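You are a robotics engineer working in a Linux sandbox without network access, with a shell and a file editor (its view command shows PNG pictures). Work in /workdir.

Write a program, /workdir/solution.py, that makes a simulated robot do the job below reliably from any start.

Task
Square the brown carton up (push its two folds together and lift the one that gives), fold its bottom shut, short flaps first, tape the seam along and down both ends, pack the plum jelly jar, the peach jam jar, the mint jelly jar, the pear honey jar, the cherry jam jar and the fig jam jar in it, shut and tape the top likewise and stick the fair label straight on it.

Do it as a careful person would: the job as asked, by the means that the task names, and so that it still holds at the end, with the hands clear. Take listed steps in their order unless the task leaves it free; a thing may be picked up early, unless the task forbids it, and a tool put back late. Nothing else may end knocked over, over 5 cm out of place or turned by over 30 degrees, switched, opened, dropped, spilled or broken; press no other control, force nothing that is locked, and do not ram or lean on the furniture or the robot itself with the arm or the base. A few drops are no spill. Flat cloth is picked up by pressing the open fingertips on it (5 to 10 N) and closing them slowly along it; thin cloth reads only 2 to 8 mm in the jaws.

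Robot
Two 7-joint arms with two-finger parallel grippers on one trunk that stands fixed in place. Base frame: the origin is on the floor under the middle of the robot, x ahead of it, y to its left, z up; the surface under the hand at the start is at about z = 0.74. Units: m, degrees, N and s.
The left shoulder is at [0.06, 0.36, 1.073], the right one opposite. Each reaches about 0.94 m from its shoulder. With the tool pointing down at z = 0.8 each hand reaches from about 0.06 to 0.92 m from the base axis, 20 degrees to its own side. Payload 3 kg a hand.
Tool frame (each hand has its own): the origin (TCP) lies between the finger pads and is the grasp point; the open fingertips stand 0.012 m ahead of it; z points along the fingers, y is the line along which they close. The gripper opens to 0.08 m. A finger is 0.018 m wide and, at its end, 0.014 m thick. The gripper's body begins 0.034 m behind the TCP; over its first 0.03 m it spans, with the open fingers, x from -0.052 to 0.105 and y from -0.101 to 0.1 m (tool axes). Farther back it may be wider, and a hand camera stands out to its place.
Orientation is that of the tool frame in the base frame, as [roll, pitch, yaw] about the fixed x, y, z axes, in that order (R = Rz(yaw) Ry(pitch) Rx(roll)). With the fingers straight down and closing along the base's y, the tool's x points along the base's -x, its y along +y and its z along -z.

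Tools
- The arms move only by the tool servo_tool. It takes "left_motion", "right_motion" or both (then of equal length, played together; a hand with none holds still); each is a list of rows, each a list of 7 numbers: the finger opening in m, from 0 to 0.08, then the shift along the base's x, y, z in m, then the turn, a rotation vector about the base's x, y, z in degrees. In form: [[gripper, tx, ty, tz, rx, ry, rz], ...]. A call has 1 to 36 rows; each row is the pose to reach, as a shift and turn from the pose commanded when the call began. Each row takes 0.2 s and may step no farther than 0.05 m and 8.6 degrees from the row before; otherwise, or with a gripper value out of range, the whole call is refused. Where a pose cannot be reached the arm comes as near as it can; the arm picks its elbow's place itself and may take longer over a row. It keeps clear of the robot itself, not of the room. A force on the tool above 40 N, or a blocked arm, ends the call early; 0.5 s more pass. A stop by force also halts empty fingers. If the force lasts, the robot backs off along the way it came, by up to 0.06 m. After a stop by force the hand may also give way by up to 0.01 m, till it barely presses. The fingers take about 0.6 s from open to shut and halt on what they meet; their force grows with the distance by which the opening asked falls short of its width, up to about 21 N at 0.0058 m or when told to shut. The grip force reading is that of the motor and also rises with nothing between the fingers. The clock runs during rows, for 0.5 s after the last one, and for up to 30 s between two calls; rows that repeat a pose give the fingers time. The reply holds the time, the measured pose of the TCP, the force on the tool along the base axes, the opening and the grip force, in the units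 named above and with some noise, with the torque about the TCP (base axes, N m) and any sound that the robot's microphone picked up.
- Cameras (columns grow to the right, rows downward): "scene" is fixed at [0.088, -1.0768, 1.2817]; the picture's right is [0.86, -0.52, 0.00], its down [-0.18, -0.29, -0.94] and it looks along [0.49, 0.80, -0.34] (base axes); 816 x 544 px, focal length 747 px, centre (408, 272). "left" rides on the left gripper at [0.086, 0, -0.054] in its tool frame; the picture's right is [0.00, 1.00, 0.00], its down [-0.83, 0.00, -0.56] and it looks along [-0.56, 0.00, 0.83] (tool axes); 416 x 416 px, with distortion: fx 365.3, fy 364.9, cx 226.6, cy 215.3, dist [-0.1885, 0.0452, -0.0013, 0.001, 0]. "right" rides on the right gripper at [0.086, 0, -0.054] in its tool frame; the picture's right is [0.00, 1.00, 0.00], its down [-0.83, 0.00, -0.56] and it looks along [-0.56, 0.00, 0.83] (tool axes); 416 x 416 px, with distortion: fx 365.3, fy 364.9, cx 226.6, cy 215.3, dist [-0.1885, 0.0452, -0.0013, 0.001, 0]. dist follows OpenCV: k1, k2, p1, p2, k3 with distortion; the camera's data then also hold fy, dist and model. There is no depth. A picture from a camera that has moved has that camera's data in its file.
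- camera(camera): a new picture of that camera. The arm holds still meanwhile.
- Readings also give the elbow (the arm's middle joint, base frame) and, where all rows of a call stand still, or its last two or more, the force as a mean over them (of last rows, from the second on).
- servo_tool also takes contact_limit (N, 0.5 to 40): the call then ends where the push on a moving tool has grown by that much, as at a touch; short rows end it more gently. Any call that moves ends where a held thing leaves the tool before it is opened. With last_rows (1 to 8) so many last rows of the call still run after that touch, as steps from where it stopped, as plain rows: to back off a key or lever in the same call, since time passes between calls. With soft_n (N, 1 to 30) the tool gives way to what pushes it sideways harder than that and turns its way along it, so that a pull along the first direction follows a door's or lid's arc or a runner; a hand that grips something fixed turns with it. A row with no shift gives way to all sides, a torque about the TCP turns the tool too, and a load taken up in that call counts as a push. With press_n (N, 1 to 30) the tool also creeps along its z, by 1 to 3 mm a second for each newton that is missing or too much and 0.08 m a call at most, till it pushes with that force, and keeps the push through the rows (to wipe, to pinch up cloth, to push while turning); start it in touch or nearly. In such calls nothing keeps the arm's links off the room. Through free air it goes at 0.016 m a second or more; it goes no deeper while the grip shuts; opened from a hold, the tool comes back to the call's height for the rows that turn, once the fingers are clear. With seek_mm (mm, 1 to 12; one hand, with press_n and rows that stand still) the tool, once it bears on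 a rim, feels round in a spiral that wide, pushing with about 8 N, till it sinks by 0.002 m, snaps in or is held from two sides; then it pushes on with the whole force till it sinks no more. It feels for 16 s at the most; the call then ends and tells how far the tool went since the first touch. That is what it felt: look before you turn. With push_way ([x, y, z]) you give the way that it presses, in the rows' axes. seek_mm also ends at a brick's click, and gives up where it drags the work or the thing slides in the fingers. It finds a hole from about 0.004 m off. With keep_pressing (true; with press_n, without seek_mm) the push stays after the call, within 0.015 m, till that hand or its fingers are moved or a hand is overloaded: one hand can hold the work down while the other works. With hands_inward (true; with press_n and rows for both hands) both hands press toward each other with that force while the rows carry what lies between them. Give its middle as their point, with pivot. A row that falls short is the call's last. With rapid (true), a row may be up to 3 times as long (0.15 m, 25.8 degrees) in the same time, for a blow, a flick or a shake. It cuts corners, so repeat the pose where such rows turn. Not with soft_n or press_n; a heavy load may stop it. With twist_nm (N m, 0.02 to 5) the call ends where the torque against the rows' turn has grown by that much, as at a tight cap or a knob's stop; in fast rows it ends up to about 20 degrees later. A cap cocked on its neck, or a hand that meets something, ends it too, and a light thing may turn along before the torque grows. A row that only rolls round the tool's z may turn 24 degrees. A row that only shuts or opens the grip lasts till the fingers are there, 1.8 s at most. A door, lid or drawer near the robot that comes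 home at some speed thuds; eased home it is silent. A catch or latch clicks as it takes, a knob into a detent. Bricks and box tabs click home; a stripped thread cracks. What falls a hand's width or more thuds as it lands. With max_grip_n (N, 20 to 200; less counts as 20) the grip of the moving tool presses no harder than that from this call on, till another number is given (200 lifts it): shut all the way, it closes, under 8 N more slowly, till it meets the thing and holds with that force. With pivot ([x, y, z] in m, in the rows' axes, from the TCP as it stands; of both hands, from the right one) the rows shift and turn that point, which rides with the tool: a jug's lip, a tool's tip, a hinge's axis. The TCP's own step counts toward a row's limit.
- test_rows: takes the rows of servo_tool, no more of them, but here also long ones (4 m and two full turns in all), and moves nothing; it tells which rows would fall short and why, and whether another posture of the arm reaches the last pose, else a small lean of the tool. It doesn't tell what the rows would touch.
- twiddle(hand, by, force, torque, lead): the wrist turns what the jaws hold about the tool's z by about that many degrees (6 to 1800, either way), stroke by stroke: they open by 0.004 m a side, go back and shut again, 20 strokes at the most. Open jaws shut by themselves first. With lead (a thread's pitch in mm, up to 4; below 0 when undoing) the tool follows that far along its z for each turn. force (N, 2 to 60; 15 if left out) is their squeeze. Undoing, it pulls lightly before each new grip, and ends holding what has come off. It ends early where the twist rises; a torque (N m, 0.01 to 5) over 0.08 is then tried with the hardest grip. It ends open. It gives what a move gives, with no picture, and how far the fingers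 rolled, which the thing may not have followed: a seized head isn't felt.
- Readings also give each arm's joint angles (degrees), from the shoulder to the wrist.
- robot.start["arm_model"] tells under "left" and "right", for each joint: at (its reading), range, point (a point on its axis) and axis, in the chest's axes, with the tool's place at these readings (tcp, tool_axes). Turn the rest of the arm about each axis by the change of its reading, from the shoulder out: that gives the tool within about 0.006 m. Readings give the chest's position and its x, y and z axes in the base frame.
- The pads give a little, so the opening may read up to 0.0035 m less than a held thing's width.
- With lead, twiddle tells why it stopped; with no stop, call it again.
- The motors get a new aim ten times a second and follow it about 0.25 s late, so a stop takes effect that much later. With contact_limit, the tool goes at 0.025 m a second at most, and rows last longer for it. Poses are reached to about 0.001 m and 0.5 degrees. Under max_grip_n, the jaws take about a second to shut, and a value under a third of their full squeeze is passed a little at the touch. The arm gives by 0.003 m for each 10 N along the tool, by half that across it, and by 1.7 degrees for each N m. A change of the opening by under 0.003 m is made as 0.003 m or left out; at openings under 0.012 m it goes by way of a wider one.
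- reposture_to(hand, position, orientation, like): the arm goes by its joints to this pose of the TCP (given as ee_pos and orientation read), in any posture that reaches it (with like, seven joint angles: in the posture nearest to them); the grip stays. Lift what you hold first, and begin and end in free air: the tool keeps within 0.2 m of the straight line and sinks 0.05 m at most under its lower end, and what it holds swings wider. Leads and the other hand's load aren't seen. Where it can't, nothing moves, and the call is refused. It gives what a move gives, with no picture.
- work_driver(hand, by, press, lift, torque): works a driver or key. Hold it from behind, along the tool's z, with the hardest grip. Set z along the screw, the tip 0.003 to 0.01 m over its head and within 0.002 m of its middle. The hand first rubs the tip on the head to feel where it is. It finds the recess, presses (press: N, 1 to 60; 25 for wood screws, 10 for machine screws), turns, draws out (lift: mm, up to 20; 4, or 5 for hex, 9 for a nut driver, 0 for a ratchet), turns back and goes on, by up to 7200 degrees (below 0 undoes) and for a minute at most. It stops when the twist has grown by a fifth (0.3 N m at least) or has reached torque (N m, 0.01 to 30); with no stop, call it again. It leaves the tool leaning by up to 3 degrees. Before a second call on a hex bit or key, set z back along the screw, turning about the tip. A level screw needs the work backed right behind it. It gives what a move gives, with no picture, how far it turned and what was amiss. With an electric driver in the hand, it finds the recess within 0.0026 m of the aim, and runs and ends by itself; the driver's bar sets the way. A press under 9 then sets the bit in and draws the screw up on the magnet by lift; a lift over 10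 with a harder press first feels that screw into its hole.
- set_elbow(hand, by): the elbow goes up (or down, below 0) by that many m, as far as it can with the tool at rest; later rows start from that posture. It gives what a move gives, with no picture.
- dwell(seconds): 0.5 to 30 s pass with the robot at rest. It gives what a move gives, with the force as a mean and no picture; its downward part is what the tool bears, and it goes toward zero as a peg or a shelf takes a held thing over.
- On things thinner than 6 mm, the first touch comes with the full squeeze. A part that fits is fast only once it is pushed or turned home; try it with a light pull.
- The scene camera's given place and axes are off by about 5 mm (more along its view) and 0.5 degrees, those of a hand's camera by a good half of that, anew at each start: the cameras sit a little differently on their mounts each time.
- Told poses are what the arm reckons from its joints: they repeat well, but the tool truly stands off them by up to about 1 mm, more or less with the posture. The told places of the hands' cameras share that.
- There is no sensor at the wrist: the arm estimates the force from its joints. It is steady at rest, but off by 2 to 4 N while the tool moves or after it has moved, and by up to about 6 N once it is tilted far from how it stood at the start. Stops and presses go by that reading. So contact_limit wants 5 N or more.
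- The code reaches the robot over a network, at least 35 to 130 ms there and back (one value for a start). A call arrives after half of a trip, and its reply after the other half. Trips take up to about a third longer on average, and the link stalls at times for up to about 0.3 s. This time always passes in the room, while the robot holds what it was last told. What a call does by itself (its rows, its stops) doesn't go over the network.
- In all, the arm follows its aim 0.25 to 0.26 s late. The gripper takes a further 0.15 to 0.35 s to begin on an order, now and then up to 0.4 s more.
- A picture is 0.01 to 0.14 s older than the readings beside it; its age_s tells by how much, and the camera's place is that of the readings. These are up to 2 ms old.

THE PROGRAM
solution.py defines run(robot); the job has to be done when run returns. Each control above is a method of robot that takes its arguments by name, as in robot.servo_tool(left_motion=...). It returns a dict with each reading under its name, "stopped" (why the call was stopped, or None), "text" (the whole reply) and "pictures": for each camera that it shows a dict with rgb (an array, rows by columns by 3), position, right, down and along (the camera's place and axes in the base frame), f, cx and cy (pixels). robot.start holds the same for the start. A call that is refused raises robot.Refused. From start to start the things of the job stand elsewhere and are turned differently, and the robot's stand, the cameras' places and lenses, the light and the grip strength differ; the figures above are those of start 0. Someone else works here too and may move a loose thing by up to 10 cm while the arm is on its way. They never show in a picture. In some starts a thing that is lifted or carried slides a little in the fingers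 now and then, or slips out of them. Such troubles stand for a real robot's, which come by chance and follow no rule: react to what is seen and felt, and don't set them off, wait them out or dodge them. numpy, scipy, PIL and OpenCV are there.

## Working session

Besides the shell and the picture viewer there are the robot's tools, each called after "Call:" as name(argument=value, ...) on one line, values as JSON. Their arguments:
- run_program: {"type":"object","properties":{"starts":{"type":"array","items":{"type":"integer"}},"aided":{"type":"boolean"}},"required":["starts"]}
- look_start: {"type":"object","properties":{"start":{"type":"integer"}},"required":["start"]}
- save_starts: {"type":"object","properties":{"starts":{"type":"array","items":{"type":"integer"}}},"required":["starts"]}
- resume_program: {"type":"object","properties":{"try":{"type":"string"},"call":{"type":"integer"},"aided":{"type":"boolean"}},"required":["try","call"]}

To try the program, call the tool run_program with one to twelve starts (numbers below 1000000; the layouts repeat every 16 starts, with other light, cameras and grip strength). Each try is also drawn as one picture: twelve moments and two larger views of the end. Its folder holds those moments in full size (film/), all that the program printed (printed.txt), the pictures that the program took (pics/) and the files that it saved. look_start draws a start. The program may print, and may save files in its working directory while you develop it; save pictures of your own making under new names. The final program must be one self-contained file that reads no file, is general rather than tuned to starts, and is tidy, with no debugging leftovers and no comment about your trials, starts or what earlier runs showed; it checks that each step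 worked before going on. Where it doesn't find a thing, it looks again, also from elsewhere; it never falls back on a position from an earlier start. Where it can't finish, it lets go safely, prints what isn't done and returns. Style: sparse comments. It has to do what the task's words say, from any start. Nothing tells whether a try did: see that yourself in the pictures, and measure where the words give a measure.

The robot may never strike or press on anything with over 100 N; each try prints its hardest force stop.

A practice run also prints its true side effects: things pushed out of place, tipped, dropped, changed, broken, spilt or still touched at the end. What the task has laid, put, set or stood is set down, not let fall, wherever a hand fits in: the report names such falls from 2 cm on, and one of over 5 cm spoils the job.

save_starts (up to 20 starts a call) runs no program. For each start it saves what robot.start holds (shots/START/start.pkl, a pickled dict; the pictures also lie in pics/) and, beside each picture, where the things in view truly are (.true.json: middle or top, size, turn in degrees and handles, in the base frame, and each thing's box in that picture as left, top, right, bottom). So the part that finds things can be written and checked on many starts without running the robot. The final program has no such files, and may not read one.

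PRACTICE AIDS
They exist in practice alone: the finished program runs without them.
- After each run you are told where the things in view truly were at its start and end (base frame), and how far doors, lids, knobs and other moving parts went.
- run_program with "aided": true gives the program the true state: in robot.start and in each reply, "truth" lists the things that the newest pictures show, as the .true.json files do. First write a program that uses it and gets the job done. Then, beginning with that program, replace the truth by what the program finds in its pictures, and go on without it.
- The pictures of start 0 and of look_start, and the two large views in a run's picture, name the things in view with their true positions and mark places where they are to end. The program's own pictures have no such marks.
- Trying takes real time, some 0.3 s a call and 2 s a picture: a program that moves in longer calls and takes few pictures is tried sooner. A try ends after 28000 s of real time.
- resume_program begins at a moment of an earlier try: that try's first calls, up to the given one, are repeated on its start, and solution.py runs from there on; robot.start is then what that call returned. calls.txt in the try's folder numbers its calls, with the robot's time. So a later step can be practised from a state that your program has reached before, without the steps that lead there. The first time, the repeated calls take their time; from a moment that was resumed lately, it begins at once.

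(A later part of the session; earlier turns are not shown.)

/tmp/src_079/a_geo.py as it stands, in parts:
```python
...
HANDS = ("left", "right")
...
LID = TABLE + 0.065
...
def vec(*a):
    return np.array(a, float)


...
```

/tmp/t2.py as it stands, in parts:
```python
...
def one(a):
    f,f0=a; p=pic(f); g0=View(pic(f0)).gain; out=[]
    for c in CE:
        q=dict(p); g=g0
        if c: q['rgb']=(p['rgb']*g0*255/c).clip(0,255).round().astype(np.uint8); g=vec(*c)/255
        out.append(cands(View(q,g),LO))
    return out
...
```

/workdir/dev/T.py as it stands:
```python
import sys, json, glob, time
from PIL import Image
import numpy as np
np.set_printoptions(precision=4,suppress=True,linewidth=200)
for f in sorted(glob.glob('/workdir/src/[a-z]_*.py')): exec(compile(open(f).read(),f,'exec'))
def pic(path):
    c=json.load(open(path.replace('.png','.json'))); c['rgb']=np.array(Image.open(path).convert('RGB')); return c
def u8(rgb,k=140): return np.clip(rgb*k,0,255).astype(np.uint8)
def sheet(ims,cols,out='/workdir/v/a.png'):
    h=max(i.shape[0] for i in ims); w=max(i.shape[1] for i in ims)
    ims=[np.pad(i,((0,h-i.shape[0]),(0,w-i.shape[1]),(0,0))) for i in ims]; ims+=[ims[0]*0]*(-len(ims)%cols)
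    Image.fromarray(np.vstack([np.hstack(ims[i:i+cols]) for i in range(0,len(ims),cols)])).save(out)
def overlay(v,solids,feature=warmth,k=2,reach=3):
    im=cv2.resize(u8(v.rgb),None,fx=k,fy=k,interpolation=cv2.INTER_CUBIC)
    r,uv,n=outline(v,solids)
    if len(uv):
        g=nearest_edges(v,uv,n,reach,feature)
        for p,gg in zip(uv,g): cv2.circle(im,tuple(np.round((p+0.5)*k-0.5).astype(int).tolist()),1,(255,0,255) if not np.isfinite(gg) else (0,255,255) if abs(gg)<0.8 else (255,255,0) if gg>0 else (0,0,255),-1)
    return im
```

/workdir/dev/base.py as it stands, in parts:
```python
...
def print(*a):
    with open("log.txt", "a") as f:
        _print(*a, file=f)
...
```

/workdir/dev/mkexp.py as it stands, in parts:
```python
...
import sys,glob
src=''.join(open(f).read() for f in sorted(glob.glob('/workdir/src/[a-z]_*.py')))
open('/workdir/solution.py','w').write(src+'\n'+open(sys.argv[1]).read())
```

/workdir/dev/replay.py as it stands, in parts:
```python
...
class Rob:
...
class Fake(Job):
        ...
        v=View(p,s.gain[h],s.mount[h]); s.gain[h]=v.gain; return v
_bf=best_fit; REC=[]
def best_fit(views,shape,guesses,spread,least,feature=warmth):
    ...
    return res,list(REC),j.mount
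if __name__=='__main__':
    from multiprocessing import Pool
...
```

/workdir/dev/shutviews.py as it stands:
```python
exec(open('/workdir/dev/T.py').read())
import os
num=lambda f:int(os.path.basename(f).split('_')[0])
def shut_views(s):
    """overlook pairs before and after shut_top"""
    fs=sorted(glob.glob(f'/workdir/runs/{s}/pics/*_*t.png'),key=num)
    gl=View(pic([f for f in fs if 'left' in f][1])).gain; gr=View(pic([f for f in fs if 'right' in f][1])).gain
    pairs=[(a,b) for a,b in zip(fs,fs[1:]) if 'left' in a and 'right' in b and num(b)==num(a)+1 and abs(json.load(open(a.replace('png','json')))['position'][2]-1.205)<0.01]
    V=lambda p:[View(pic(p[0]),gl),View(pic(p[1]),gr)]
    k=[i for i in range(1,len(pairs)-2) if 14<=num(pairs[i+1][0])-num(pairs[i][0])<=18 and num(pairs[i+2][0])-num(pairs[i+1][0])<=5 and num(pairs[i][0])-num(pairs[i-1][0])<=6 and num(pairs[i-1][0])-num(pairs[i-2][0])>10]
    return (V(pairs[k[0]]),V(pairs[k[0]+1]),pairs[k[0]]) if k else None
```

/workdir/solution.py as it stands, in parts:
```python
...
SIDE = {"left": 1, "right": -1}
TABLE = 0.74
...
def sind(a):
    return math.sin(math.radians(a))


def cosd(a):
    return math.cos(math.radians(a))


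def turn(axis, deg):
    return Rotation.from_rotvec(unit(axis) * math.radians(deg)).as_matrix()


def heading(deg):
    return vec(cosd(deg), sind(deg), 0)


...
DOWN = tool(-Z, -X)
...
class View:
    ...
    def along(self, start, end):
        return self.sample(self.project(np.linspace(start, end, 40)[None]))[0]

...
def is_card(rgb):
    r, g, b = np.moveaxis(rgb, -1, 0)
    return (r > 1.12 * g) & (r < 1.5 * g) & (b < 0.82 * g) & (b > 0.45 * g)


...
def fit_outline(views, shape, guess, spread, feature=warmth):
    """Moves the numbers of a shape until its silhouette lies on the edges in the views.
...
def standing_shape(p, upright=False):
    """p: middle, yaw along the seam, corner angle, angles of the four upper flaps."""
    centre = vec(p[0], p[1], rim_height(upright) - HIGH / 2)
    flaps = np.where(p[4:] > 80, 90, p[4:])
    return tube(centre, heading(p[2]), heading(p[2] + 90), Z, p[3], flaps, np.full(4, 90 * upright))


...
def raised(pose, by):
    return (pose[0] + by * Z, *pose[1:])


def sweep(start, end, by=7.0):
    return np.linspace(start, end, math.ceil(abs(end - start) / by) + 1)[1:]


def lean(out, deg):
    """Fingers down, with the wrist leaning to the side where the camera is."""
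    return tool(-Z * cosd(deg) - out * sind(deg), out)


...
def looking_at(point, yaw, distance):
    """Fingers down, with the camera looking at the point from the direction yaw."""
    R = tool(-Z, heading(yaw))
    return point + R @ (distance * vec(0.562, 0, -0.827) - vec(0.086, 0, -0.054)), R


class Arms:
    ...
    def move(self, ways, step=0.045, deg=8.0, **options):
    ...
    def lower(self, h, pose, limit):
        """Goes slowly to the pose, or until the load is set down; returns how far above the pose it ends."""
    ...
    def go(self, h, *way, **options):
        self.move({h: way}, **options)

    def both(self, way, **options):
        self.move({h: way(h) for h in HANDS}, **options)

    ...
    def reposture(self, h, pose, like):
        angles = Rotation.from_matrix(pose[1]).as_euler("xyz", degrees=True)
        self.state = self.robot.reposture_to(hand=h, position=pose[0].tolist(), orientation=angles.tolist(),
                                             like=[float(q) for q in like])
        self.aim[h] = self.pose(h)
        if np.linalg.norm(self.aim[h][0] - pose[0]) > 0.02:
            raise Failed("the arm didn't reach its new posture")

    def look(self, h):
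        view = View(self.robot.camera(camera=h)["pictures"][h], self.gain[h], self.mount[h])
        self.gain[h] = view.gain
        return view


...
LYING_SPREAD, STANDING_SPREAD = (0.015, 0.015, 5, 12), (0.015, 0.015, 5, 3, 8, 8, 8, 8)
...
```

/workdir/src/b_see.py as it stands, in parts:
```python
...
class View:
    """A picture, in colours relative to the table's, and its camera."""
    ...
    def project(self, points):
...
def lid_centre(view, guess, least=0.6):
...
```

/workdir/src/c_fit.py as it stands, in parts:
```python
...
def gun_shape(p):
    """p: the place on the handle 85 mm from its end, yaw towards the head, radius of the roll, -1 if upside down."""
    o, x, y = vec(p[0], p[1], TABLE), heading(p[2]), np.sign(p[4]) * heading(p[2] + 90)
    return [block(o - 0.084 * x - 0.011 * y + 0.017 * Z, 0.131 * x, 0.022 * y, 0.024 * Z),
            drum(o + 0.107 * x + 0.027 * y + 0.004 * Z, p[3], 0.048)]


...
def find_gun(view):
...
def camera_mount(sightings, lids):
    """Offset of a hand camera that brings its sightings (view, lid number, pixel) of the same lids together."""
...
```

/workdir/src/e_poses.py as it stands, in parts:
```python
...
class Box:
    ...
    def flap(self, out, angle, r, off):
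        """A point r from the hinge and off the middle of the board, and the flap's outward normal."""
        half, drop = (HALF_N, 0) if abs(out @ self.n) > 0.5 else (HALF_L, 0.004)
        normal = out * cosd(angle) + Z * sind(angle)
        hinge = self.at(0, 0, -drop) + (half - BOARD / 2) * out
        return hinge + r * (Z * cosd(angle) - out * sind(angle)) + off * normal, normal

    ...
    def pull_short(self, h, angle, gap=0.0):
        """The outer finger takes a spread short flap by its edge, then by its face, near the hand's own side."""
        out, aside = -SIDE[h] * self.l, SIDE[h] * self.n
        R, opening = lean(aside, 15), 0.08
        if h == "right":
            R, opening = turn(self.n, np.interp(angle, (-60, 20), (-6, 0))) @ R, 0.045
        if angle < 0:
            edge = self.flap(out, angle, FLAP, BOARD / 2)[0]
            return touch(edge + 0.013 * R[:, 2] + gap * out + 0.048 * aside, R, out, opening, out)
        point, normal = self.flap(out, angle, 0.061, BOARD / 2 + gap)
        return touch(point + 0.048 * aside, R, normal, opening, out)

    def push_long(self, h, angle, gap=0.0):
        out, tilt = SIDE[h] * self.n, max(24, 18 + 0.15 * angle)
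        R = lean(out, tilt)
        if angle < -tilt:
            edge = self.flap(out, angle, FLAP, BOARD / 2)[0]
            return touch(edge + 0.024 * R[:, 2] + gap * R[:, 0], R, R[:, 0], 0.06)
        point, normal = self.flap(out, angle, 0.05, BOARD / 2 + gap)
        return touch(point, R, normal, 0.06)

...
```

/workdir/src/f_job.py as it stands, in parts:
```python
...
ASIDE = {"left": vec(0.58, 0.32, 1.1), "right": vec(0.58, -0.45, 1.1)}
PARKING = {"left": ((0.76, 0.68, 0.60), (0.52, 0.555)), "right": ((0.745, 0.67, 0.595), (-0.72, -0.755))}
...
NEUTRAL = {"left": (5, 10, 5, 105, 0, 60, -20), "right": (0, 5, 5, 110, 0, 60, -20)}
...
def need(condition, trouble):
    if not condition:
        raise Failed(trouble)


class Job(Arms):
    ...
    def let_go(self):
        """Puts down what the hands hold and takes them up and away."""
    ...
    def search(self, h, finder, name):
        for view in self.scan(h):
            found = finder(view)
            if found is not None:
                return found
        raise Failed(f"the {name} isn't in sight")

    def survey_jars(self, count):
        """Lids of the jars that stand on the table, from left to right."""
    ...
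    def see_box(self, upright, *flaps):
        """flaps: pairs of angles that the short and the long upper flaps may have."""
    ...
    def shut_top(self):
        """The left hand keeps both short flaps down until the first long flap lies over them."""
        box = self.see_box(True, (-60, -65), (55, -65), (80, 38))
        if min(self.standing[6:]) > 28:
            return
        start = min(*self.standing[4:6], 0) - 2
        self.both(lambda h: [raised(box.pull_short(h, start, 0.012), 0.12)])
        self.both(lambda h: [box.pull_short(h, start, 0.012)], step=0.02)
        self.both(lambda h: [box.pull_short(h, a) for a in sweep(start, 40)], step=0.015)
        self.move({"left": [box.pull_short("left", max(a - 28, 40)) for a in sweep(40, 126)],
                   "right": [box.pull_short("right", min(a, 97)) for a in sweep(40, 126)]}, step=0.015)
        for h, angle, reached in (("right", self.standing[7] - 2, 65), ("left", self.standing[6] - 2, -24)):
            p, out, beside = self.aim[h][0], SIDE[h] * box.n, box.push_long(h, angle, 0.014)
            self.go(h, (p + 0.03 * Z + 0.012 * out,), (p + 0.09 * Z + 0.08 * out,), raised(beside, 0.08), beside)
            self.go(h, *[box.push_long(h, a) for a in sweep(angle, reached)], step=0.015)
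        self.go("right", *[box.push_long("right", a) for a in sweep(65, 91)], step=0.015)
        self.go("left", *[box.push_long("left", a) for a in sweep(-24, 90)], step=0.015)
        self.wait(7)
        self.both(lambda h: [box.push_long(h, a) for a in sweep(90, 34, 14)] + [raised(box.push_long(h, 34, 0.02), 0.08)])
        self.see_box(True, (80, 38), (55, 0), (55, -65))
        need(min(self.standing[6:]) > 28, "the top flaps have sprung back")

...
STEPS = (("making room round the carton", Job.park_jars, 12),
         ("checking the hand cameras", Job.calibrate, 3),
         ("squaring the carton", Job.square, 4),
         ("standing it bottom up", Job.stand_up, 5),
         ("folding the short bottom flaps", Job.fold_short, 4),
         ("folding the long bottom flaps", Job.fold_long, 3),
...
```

```bash
cd /workdir; python - <<'E'
exec(open('/workdir/dev/shutviews.py').read())
a,b,p=shut_views('094_start211'); print(p)
for s,l in ((-60,-65),(55,-65),(80,38)): print(fit_outline(a,lambda p:standing_shape(p,True),np.r_[0.685,-0.1,-9,90,s,s,l,l],STANDING_SPREAD))
f=fit_outline(a,lambda p:standing_shape(p,True),np.r_[0.685,-0.1,-9,90,-60,-60,-65,-65],STANDING_SPREAD)[0]
ims=[overlay(v,standing_shape(f,True)) for v in a]
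for g in ([80,80,38,38],[-60,80,38,38],[80,-60,38,38]): print(g,fit_outline(b,lambda p:standing_shape(p,True),np.r_[f[:4],g],STANDING_SPREAD)[:2])
sheet(ims,2)
E
ls runs/087_start1; tail -45 runs/087_start1/solution.py | cut -c1-200; cat runs/087_start1/log.txt | cut -c1-190 | head -50
```

```text
('/workdir/runs/094_start211/pics/401_left.png', '/workdir/runs/094_start211/pics/402_right.png')
(array([  0.6864,  -0.1049,  -9.0963,  92.4432, -68.4827, -57.5218, -63.0649, -64.1491]), np.float64(0.37657657657657656), array([0.0004, 0.0004, 0.1704, 0.4442, 1.5637, 1.6468, 0.6534, 0.5701]))
(array([  0.6863,  -0.1076,  -9.1114,  92.3944,  55.2938,  54.9938, -66.8963, -61.2103]), np.float64(0.29895104895104896), array([0.0004, 0.0003, 0.2142, 0.4568, 7.8821, 7.9998, 0.495 , 0.5093]))
(array([ 0.6891, -0.1368, -9.2267, 95.3438, 80.    , 80.    , 26.2211, 36.0569]), np.float64(0.18032786885245902), array([0.0009, 0.0004, 0.3407, 0.9803, 8.    , 8.    , 1.6593, 4.7162]))
[80, 80, 38, 38] (array([  0.6811,  -0.1015, -10.5854,  91.837 ,  80.    ,  79.9446,  39.8553,  35.3052]), np.float64(0.576056338028169))
[-60, 80, 38, 38] (array([  0.681 ,  -0.1015, -10.6178,  91.8392, -50.2668,  79.9621,  39.8919,  39.0628]), np.float64(0.6452991452991453))
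[80, -60, 38, 38] (array([  0.6766,  -0.1009, -10.5248,  96.4443,  80.    , -15.2881,  39.5149,  35.8244]), np.float64(0.6248108925869894))
calls.txt
film
film.png
log.txt
pics
printed.txt
solution.py


def run(robot):
    job = Job(robot)
    for number, (name, step, tries) in enumerate(STEPS):
        for _ in range(tries):
            try:
                step(job)
                break
            except (Failed, robot.Refused) as trouble:
                print(f"Trouble in {name}: {trouble}")
                job.let_go()
        else:
            print("Not done: " + ", ".join(entry[0] for entry in STEPS[number:]))
            return

np.set_printoptions(precision=3,suppress=True,linewidth=200)
def log(*a):
    with open('log.txt','a') as f: print(*a,file=f)
class Prox:
    def __init__(s,r): s._r=r; s.start=r.start; s.Refused=r.Refused; s.T={}; s.n=0; s.tag=None
    def __getattr__(s,name):
        def call(**kw):
            s.n+=1; rep=getattr(s._r,name)(**kw)
            T={t['name']:t for t in rep.get('truth',[])}; s.T.update(T); g=T.get('red tape gun')
            if s.tag and 'right_motion' in kw:
                h='right'; q=np.array(rep[h+'_joint angles']); m=np.minimum(q-[-164,-99,-164,25,-164,-33,-209],[164,99,164,174,164,179,119]-q)
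                log('  #%d'%s.n,np.round(rep[h+'_ee_pos'],3),np.round(rep[h+'_ft_force']),rep[h+'_opening'],rep[h+'_finger_force'],'m%d/%d'%(m.min(),m.argmin()+1),g and (g['centre'],g['yaw'],g['tilt']
            return rep
        return call
def run(robot):
    robot=Prox(robot); j=Job(robot)
    def tries(f,n):
        for _ in range(n):
            try: f(); return True
            except (Failed,robot.Refused) as e: log('trouble:',e); j.let_go()
    tries(j.park_jars,5); robot.tag=1
    home=j.gun
    for k in range(2):
        j.gun_home=home
        def flip():
            j.gun=j.search('right',find_gun,'gun')
            if j.gun[4]>0: j.turn_gun_over()
        log('=== flip',j.gun); tries(flip,4); j.gun=home
        log('=== recover'); ok=tries(j.put_gun_back,5); j.gun=j.search('right',find_gun,'gun'); g=robot.T['red tape gun']; log('RESULT',ok,g['centre'],g['yaw'],g['tilt'])
trouble: a jar isn't where it was
=== flip [  0.763  -0.501 -14.965   0.054   1.   ]
  #97 [ 0.6   -0.349  1.16 ] [ 0. -0.  0.] 0.0796 0.0 m64/4 None  
  #99 [ 0.703 -0.483  0.803] [-0. -0. -0.] 0.0496 0.0 m58/2 ([0.831, -0.499, 0.769], -15.0, 0)  
  #100 [ 0.703 -0.483  0.762] [ 1. -0.  1.] 0.0496 0.0 m54/2 ([0.831, -0.499, 0.769], -15.0, 0)  
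  #101 [ 0.702 -0.483  0.761] [ 0. -1.  0.] 0.0221 40.5 m54/2 ([0.831, -0.499, 0.769], -15.0, 0)  
  #102 [ 0.799 -0.509  1.072] [ 1. -0. -5.] 0.0221 41.1 m29/4 ([0.879, -0.512, 0.965], -15.0, 57)  
  #103 [ 0.77  -0.575  1.056] [ 2. -1. -4.] 0.0221 41.0 m55/6 ([0.77, -0.596, 0.925], -38.0, 100)  
  #104 [ 0.562 -0.399  0.77 ] [ 1. -0.  5.] 0.0221 41.6 m39/4 ([0.654, -0.499, 0.768], -40.0, 176)  
  #105 [ 0.561 -0.399  0.771] [ 1. -1.  1.] 0.05 0.0 m39/4 ([0.654, -0.498, 0.767], -40.0, 176)  
  #106 [ 0.581 -0.45   1.1  ] [ 0.  2. -2.] 0.05 0.0 m54/4 ([0.654, -0.496, 0.767], -40.0, 176)  
  #107 [ 0.6   -0.349  1.16 ] [ 1. -2. -0.] 0.08 0.0 m64/4 ([0.655, -0.495, 0.767], -40.0, 175)  
=== recover
  #109 [ 0.796 -0.509  0.934] [-0.  0. -1.] 0.0399 0.0 m45/4 ([0.654, -0.495, 0.767], -41.0, 176)  
  #111 [ 0.6   -0.349  1.16 ] [-0.  0. -0.] 0.08 0.0 m64/4 ([0.656, -0.493, 0.768], -41.0, 174)  
  #113 [ 0.572 -0.394  0.802] [0. 0. 1.] 0.05 0.0 m40/4 ([0.655, -0.493, 0.767], -41.0, 176)  
  #114 [ 0.572 -0.394  0.762] [0. 0. 2.] 0.05 0.0 m42/4 ([0.657, -0.491, 0.767], -41.0, 175)  
  #115 [ 0.571 -0.394  0.762] [-1. -0.  1.] 0.0221 41.0 m42/4 ([0.656, -0.491, 0.767], -41.0, 176)  
  #116 [ 0.647 -0.459  1.071] [ 0. -0. -4.] 0.0221 41.2 m66/4 ([0.696, -0.522, 0.966], -40.0, 128)  
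  #117 [ 0.77  -0.574  1.056] [ 1. -1. -5.] 0.0221 41.0 m61/6 ([0.791, -0.568, 0.925], -36.0, 86)  
  #118 [ 0.561 -0.399  0.769] [-0.  0.  3.] 0.0221 40.8 m41/4 ([0.674, -0.471, 0.769], -40.0, 0)  
  #119 [ 0.561 -0.399  0.769] [ 0.  0. -1.] 0.05 0.0 m41/4 ([0.674, -0.471, 0.769], -40.0, 0)  
  #120 [ 0.581 -0.449  1.1  ] [-0.  0. -1.] 0.05 0.1 m54/4 ([0.674, -0.471, 0.769], -40.0, 0)  
  #121 [ 0.6  -0.35  1.16] [ 0. -2. -2.] 0.08 0.0 m64/4 ([0.674, -0.471, 0.769], -40.0, 0)  
  #123 [ 0.638 -0.461  0.933] [ 1. -0.  1.] 0.0399 0.0 m56/4 ([0.674, -0.471, 0.769], -40.0, 0)  
  #125 [ 0.637 -0.463  0.804] [ 1. -1.  0.] 0.0399 0.1 m44/7 ([0.674, -0.471, 0.769], -40.0, 0)  
  #126 [ 0.637 -0.463  0.763] [ 1. -1.  2.] 0.0399 0.0 m39/7 ([0.674, -0.471, 0.769], -40.0, 0)  
  #127 [ 0.637 -0.463  0.763] [ 1. -1.  1.] 0.0221 40.9 m39/7 ([0.673, -0.471, 0.769], -40.0, 0)  
  #128 [ 0.636 -0.464  0.913] [ 1. -2. -5.] 0.0221 40.9 m47/4 ([0.673, -0.472, 0.919], -40.0, 0)  
  #129 [ 0.796 -0.508  0.785] [ 0. -0. -3.] 0.0221 40.2 m40/2 ([0.832, -0.5, 0.791], -15.0, 0)  
  #130 [ 0.795 -0.508  0.764] [ 0. -1. -3.] 0.0221 41.1 m38/2 ([0.832, -0.5, 0.77], -15.0, 0)  
  #131 [ 0.796 -0.509  0.765] [ 2. -2.  1.] 0.038 0.1 m38/2 ([0.832, -0.5, 0.769], -15.0, 0)  
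  #132 [ 0.796 -0.509  0.789] [ 2. -1. -0.] 0.038 0.0 m41/2 ([0.832, -0.5, 0.769], -15.0, 0)  
  #133 [ 0.796 -0.509  0.914] [ 0. -1. -1.] 0.038 0.1 m53/2 ([0.832, -0.5, 0.769], -15.0, 0)  
  #134 [ 0.601 -0.351  1.16 ] [-0.  1.  0.] 0.0796 0.0 m64/4 None  
RESULT True [0.832, -0.5, 0.769] -15.0 0
=== flip [  0.764  -0.501 -15.49    0.054   1.   ]
  #136 [ 0.601 -0.349  1.16 ] [ 0.  0. -0.] 0.0796 0.0 m64/4 None  
  #138 [ 0.704 -0.484  0.801] [0. 1. 0.] 0.0496 0.0 m50/2 ([0.832, -0.5, 0.769], -15.0, 0)  
  #139 [ 0.704 -0.484  0.762] [ 0. -0.  1.] 0.0496 0.0 m46/2 ([0.832, -0.5, 0.769], -15.0, 0)  
  #140 [ 0.704 -0.484  0.762] [-1. -0.  1.] 0.0221 40.5 m46/2 ([0.832, -0.501, 0.769], -15.0, 0)  
  #141 [ 0.8   -0.511  1.072] [-0.  0. -4.] 0.0221 41.6 m27/4 ([0.883, -0.516, 0.969], -15.0, 55)  
  #142 [ 0.77  -0.575  1.056] [ 2. -2. -4.] 0.0221 40.9 m62/2 ([0.768, -0.596, 0.925], -41.0, 98)  
  #143 [ 0.561 -0.399  0.77 ] [-1.  0.  4.] 0.0221 41.0 m41/4 ([0.652, -0.499, 0.767], -40.0, 176)  
  #144 [ 0.561 -0.399  0.77 ] [ 0. -2. -0.] 0.05 0.0 m41/4 ([0.653, -0.498, 0.767], -40.0, 176)  
  #145 [ 0.58  -0.449  1.1  ] [ 0. -2.  0.] 0.05 0.1 m48/1 ([0.653, -0.498, 0.767], -40.0, 176)  
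  #146 [ 0.601 -0.349  1.16 ] [ 0. -1. -0.] 0.08 0.0 m48/3 ([0.653, -0.498, 0.767], -40.0, 176)  
=== recover
  #148 [ 0.796 -0.508  0.934] [ 2. -0. -0.] 0.0399 0.0 m5/1 ([0.653, -0.498, 0.767], -40.0, 176)  
  #150 [ 0.601 -0.349  1.16 ] [ 1. -1. -2.] 0.08 0.1 m65/4 ([0.653, -0.498, 0.767], -40.0, 176)  
```

View /workdir/v/a.png

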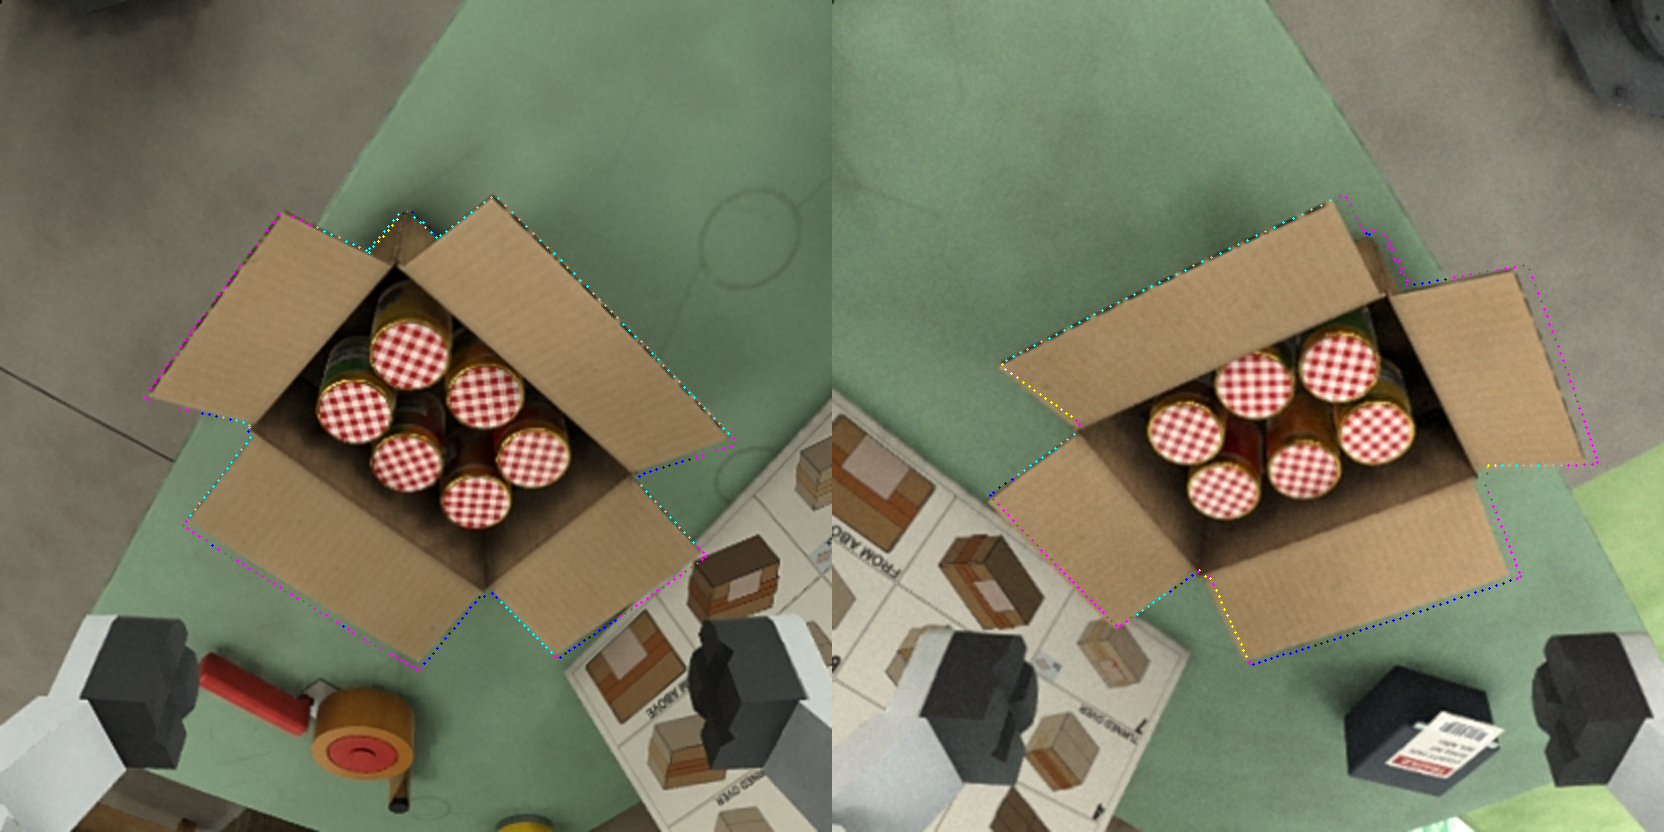

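```bash
cd /workdir; sed -n '40,$p' dev/replay.py; cat > /tmp/r1.py <<'E'
import sys
sys.argv=['x','/workdir/src','']
s=open('/workdir/dev/replay.py').read()
exec(s[:s.index('_bf=best_fit')]); CEIL=None
import pickle
def replay(run,last=10):
    j=Fake(Rob()); num=lambda f:int(os.path.basename(f).split('_')[0])
    j.files={h:sorted(glob.glob(f'/workdir/runs/{run}/pics/*_{h}.png'),key=num)[1:] for h in HANDS}; j.at=dict.fromkeys(HANDS,0); j.g0={}
    for k,(name,step,_) in enumerate(STEPS[:last]): step(j)
    return j
if __name__=='__main__':
    j=replay('094_start211'); print(j.mount); print(j.standing)
    pickle.dump({k:getattr(j,k) for k in ('aim','grip','gain','mount','held','lying','standing','gun','gun_home','label','spots','peeled','nipped')},open('/workdir/v/s211.pkl','wb'))
    j.see_box(True,(-60,-65),(55,-65),(80,38)); print(j.last,j.standing)
    j.see_box(True,(80,38),(55,0),(55,-65)); print(j.last,j.standing)
    for g in ([80,80,38,38],[-60,80,38,38],[80,-60,38,38]): print(g,fit_outline(j.views,lambda p:standing_shape(p,True),np.r_[j.standing[:4],g],STANDING_SPREAD)[:2])
E
python /tmp/r1.py
```

```text
    fits=[fit_outline(views,shape,g,spread,feature) for g in guesses]
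    n,share,_=max(fits,key=lambda fit:fit[1]+0.06*(fit is fits[0]),default=(None,0,None))
    if share>=least: REC.append((share-least,JOB.last[-13:-4],n))
    return n if share>=least else None
def one(args):
    global CEIL,JOB
    run_,CEIL=args; REC.clear(); j=JOB=Fake(Rob); j.g0={}
    j.files={h:sorted(glob.glob('runs/%s/pics/*_%s.png'%(run_,h)))[1:] for h in HANDS}; j.at=dict.fromkeys(HANDS,0); res='ok'
    for n,(name,step,_) in enumerate(STEPS):
        try: step(j)
        except (Failed,Off) as e: res='step %d %s: %s'%(n,type(e).__name__,e); break
    return res,list(REC),j.mount
if __name__=='__main__':
    from multiprocessing import Pool
    ceils=[[float(x) for x in c.split(',')] for c in sys.argv[2].split('/')]
    jobs=[(r,c) for r in sys.argv[3:] for c in [None]+ceils]
    with Pool(int(os.environ.get('N',4))) as P:
        for (r,c),(res,rec,m) in zip(jobs,P.imap(one,jobs)):
            if c is None: base={(k,len(n)):n for _,k,n in rec}; m0=m
            d=[(np.abs(n-base[k,len(n)])[:2].max()*1000,abs(n-base[k,len(n)])[2],k) for _,k,n in rec if (k,len(n)) in base]
            print(r,c,res,'| margin',[(round(float(a),2),k) for a,k,_ in sorted(rec,key=lambda t:t[0])[:2]],'| dev %.1f mm %s, %.1f deg'%(max(d)[0],max(d)[2],max(x[1] for x in d)) if d else '',flush=True)
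{'left': array([ 0.001, -0.001, -0.004,  0.005, -0.009, -0.   ]), 'right': array([-0.001, -0.002, -0.004,  0.006, -0.007,  0.002])}
[  0.69   -0.103  -8.881  92.562 -66.398 -60.452 -64.691 -66.794]
/workdir/runs/094_start211/pics/402_right.png [  0.69   -0.103  -8.88   92.578 -67.306 -61.099 -65.138 -67.14 ]
/workdir/runs/094_start211/pics/418_right.png [  0.679  -0.099 -10.393  92.977  80.     79.961  39.833  37.199]
[80, 80, 38, 38] (array([  0.679,  -0.099, -10.419,  93.082,  80.   ,  79.98 ,  39.816,  37.23 ]), np.float64(0.7829341317365269))
[-60, 80, 38, 38] (array([  0.679,  -0.099, -10.518,  92.987, -53.715,  79.984,  39.786,  42.017]), np.float64(0.9263803680981595))
[80, -60, 38, 38] (array([  0.679,  -0.099, -10.399,  92.98 ,  80.   , -59.992,  39.835,  37.216]), np.float64(0.6230529595015576))
```

```bash
cd /workdir; cat > /tmp/r2.py <<'E'
exec(open('/tmp/r1.py').read().split("if __name__")[0])
src=open('/workdir/dev/T.py').read(); exec(src[src.index('def u8'):])
j=Fake(Rob()); run_='094_start212'; num=lambda f:int(os.path.basename(f).split('_')[0])
fs={h:sorted(glob.glob(f'/workdir/runs/{run_}/pics/*_{h}.png'),key=num)[1:] for h in HANDS}
g=View(pic(fs['right'][0])).gain
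spots=[vec(x,-0.72,LID) for x in PARKING['right'][0]]
far=[f for f in fs['right'] if 80<num(f)<135]
S=[]
for f in far:
    v=View(pic(f),g); 
    if abs(np.linalg.norm(v.eye-spots[1])-0.33)>0.14 or np.linalg.norm(v.project(spots[1])-v.centre)>25: continue
    seen=[lid_centre(v,s) for s in spots]; print(num(f),sum(s is not None for s in seen),end='; ')
    S+=[(v,k,v.project(l)) for k,l in enumerate(seen) if l is not None]
m,mis=camera_mount(S,spots); print(m,mis)
d=f'/workdir/runs/{run_}/pics/'
a,b=View(pic(d+'475_right.png'),g,m),View(pic(d+'477_right.png'),g,m)
p=find_gun(b); print(p, fit_outline([b],gun_shape,p,(0.02,0.02,8,0.003,0.01)))
print('both',fit_outline([a,b],gun_shape,p,(0.02,0.02,8,0.003,0.01)))
sheet([overlay(a,gun_shape(p)),overlay(b,gun_shape(p))],2)
E
python /tmp/r2.py
```

```text
117 3; 120 3; 123 3; 127 3; 130 3; 133 3; [-0.001  0.     0.    -0.001  0.003 -0.   ] 0.693341105954346
[ 0.626 -0.575 63.673  0.054 -1.   ] (array([ 0.626, -0.574, 63.632,  0.054, -1.   ]), np.float64(0.5461538461538461), array([0.001, 0.001, 0.401, 0.   , 0.01 ]))
both (array([ 0.626, -0.574, 63.656,  0.055, -1.   ]), np.float64(0.47761194029850745), array([0.   , 0.001, 0.347, 0.   , 0.01 ]))
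```

View /workdir/v/a.png

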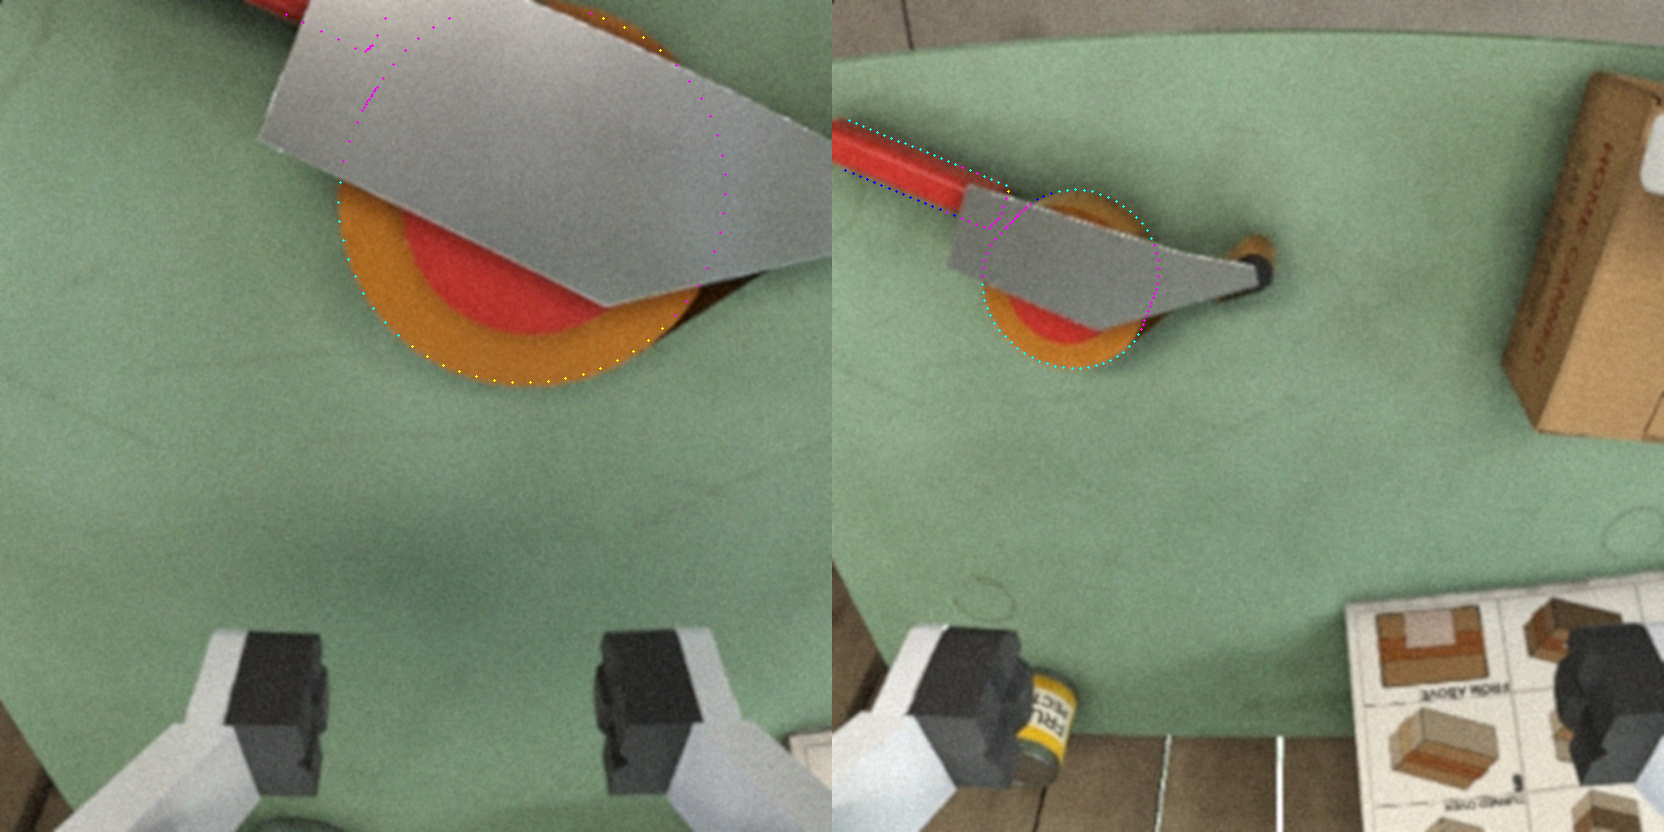

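```bash
cd /workdir; python - <<'E'
import re
p='src/e_poses.py'; s=open(p).read()
old='''            R, opening = turn(self.n, np.interp(angle, (-60, 20), (-6, 0))) @ R, 0.045
'''
new='''            # Wide open, the inner finger clears this flap; narrower, it passes the opposite one.
            R, opening = turn(self.n, np.interp(angle, (-60, 20), (-4, 0))) @ R, np.interp(angle, (-25, 25), (0.08, 0.045))
'''
assert old in s; open(p,'w').write(s.replace(old,new))
p='src/f_job.py'; s=open(p).read()
old=s[s.index('        start = min(*self.standing[4:6], 0) - 2'):s.index('        self.go("right", *[box.push_long("right", a) for a in sweep(65, 91)]')]
new='''        start = min(*self.standing[4:6], -60) - 2
        self.both(lambda h: [raised(box.pull_short(h, start, 0.012), 0.12)])
        self.both(lambda h: [box.pull_short(h, start, 0.012)], step=0.02)
        self.both(lambda h: [box.pull_short(h, a) for a in sweep(start, 40)], step=0.015)
        self.move({"left": [box.pull_short("left", max(a - 28, 40)) for a in sweep(40, 126)],
                   "right": [box.pull_short("right", min(a, 97)) for a in sweep(40, 126)]}, step=0.015)
        self.go("right", *box.off_short("right"), looking_at(box.origin, box.yaw - 90, 0.4))
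        view = self.look("right")
        for out in (box.l, -box.l):
            spread = box.flap(out, -60, 0.05, 0)[0]
            need(is_card(view.along(spread, spread - 0.05 * box.n)).mean() < 0.5, "a short top flap still sticks out")
        for h, angle, reached in (("right", self.standing[7] - 2, 65), ("left", self.standing[6] - 2, -24)):
            beside = box.push_long(h, angle, 0.014)
            self.go(h, *(box.off_short(h) if h == "left" else ()), raised(beside, 0.08), beside)
            self.go(h, *[box.push_long(h, a) for a in sweep(angle, reached)], step=0.015)
'''
s=s.replace(old,new); open(p,'w').write(s)
p='src/e_poses.py'; s=open(p).read()
s=s.replace('''    def push_long(self''','''    def off_short(self, h):
        p, out = self.pull_short(h, 97)[0], SIDE[h] * self.n
        return (p + 0.03 * Z + 0.012 * out,), (p + 0.09 * Z + 0.08 * out,)

    def push_long(self'''); open(p,'w').write(s)
E
cat > dev/gunexp.py <<'E'

np.set_printoptions(precision=3,suppress=True,linewidth=200)
def log(*a):
    with open('log.txt','a') as f: print(*a,file=f)
class Prox:
    def __init__(s,r): s._r=r; s.start=r.start; s.Refused=r.Refused; s.T={}; s.n=0; s.tag=None
    def __getattr__(s,name):
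        def call(**kw):
            s.n+=1; rep=getattr(s._r,name)(**kw)
            T={t['name']:t for t in rep.get('truth',[])}; s.T.update(T); g=T.get('red tape gun')
            if s.tag and 'right_motion' in kw:
                h='right'; q=np.array(rep[h+'_joint angles']); m=np.minimum(q-[-164,-99,-164,25,-164,-33,-209],[164,99,164,174,164,179,119]-q)
                log('  #%d'%s.n,np.round(rep[h+'_ee_pos'],3),np.round(rep[h+'_ft_force']),np.round(rep[h+'_ft_torque'],2),rep[h+'_opening'],rep[h+'_finger_force'],'m%d/%d'%(m.min(),m.argmin()+1),g and (g['centre'],g['yaw'],g['tilt']),rep['stopped'] or '')
            return rep
        return call
def stage(self,yaw,site):
    ahead, way, site = heading(self.gun[2]), heading(yaw), vec(*site, TABLE + 0.04)
    hold = vec(*self.gun[:2], TABLE + 0.022) - 0.063 * ahead, lean(-ahead, 0)
    self.go("right", (*raised(hold, 0.2), 0.05), raised(hold, 0.04)); self.lower("right", hold, 12)
    self.go("right",(None,None,0.0),(),(),(),max_grip_n=20)
    arc = [(site + 0.31 * (1 - cosd(a)) * way + 0.25 * sind(a) * Z, lean(way, -15 - a / 3)) for a in sweep(90, 0)]
    self.go("right", (hold[0] + 0.15 * Z + 0.03 * ahead,), (hold[0] + 0.31 * Z + 0.1 * ahead,), step=0.025)
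    self.go("right", (vec(0.7, -0.5, TABLE + 0.32), lean(-X, 0)), (None, lean(heading(90+yaw/2+(180 if yaw<0 else 0)), 0)),(None, lean(way, 0)), raised(arc[0], 0.03), step=0.03)
    self.go("right", *arc, step=0.02); self.lower("right", raised(arc[-1], -0.012), 10)
    self.go("right", (None, None, 0.05),max_grip_n=200); self.go("right", raised(arc[-1], 0.15),(None,lean(heading(90+yaw/2+(180 if yaw<0 else 0)),0)), (ASIDE["right"], DOWN))
    self.reposture('right',(ASIDE['right'],DOWN),NEUTRAL['right'])
def run(robot):
    robot=Prox(robot); j=Job(robot)
    def tries(f,n):
        for _ in range(n):
            try: f(); return True
            except (Failed,robot.Refused) as e: log('trouble:',e); j.let_go()
    def park():
        j.label=j.search('left',find_label,'label'); j.gun=j.search('right',find_gun,'gun')
        j.spots={h:[vec(x,PARKING[h][1][1],LID) for x in PARKING[h][0]] for h in HANDS}
        j.park('right',j.survey_jars(6)[3:])
    tries(park,5); home=j.gun
    for yaw,site in CASES:
        j.gun_home=home
        def flip():
            j.gun=j.search('right',find_gun,'gun')
            if j.gun[4]>0: stage(j,yaw,site)
        robot.tag=0; log('=== flip',yaw,site); tries(flip,3); j.gun=home; robot.tag=1
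        log('=== recover'); ok=tries(j.put_gun_back,3); g=robot.T['red tape gun']; log('RESULT',ok,g['centre'],g['yaw'],g['tilt'])
        if not ok: return
E
python dev/build.py final; cat dev/gunexp.py >> solution.py; echo "CASES=[(64,(0.598,-0.63)),(64,(0.598,-0.63))]" >> solution.py
```

```text
built 1534 lines
```

Call:
run_program(starts=[212], aided=true)

```text
start 212: the program ran to its end; ended at 289 s after 173 calls; force stops 0; side effects: none; picture: runs/095_start212/film.png
truly, at the start (base frame, m): brown carton middle [0.756, -0.048, 0.742], turned -83.0 degrees; plum jelly jar middle [0.643, 0.13, 0.772], turned -72.0 degrees; brown carton inside top [0.717, -0.053, 0.816], turned -83.0 degrees; peach jam jar middle [0.735, 0.136, 0.772], turned -49.0 degrees; mint jelly jar middle [0.846, 0.131, 0.772], turned -64.0 degrees; pear honey jar middle [0.632, -0.333, 0.772], turned -85.0 degrees; cherry jam jar middle [0.734, -0.339, 0.772], turned -129.0 degrees; fig jam jar middle [0.84, -0.372, 0.772], turned -98.0 degrees; fair label middle [0.774, 0.278, 0.815], turned -71.0 degrees; brown carton back bottom flap middle [0.692, -0.202, 0.751], turned to 0.0 degrees (shut 90.0, open 0.0); brown carton right bottom flap middle [0.7, -0.234, 0.744], turned to -0.0 degrees (shut 90.0, open 0.0); brown carton front bottom flap middle [0.674, -0.058, 0.742], turned to 0.0 degrees (shut 90.0, open 0.0); brown carton left bottom flap middle [0.674, -0.025, 0.748], turned to 0.0 degrees (shut 90.0, open 0.0); brown carton back wall middle [0.774, -0.191, 0.751], turned to 178.0 degrees (shut 90.0, open 0.0); label feeder middle [0.805, 0.289, 0.777], turned -71.0 degrees; brown carton left wall middle [0.752, -0.015, 0.748], turned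 to 2.0 degrees (shut 90.0, open 0.0)
truly, at the end (base frame, m): brown carton middle [0.756, -0.047, 0.742], turned -83.0 degrees; plum jelly jar middle [0.643, 0.13, 0.772], turned -72.0 degrees; brown carton inside top [0.717, -0.052, 0.816], turned -83.0 degrees; peach jam jar middle [0.735, 0.136, 0.772], turned -49.0 degrees; mint jelly jar middle [0.846, 0.131, 0.772], turned -64.0 degrees; pear honey jar middle [0.745, -0.756, 0.772], turned -84.0 degrees; cherry jam jar middle [0.669, -0.756, 0.772], turned -126.0 degrees; fig jam jar middle [0.594, -0.755, 0.772], turned -99.0 degrees; fair label middle [0.774, 0.278, 0.815], turned -71.0 degrees; label feeder middle [0.805, 0.289, 0.777], turned -71.0 degrees; brown carton right bottom flap middle [0.7, -0.233, 0.744], turned to 0.1 degrees (shut 90.0, open 0.0); brown carton back bottom flap middle [0.692, -0.201, 0.75], turned to 0.3 degrees (shut 90.0, open 0.0)
truly, parts that move: brown carton back bottom flap turns from 90 (shut) to 0 (open) degrees: 0 at the start, 0 to 0.3 on the way, 0.3 at the end; brown carton right bottom flap turns from 90 (shut) to 0 (open) degrees: -0 at the start, -0 to 0.1 on the way, 0.1 at the end; brown carton front bottom flap turns from 90 (shut) to 0 (open) degrees: 0 at the start, 0 to 0 on the way, 0 at the end; brown carton left bottom flap turns from 90 (shut) to 0 (open) degrees: 0 at the start, 0 to 0 on the way, 0 at the end; brown carton back wall turns from 90 (shut) to 0 (open) degrees: 178 at the start, 178 to 178 on the way, 178 at the end; brown carton left wall turns from 90 (shut) to 0 (open) degrees: 2 at the start, 2 to 2 on the way, 2 at the end; brown carton back top flap turns from 90 (shut) to 0 (open) degrees: 0 at the start, 0 to 0 on the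 way, -0 at the end; brown carton right wall turns from 90 (shut) to 0 (open) degrees: 2 at the start, 2 to 2 on the way, 2 at the end
```

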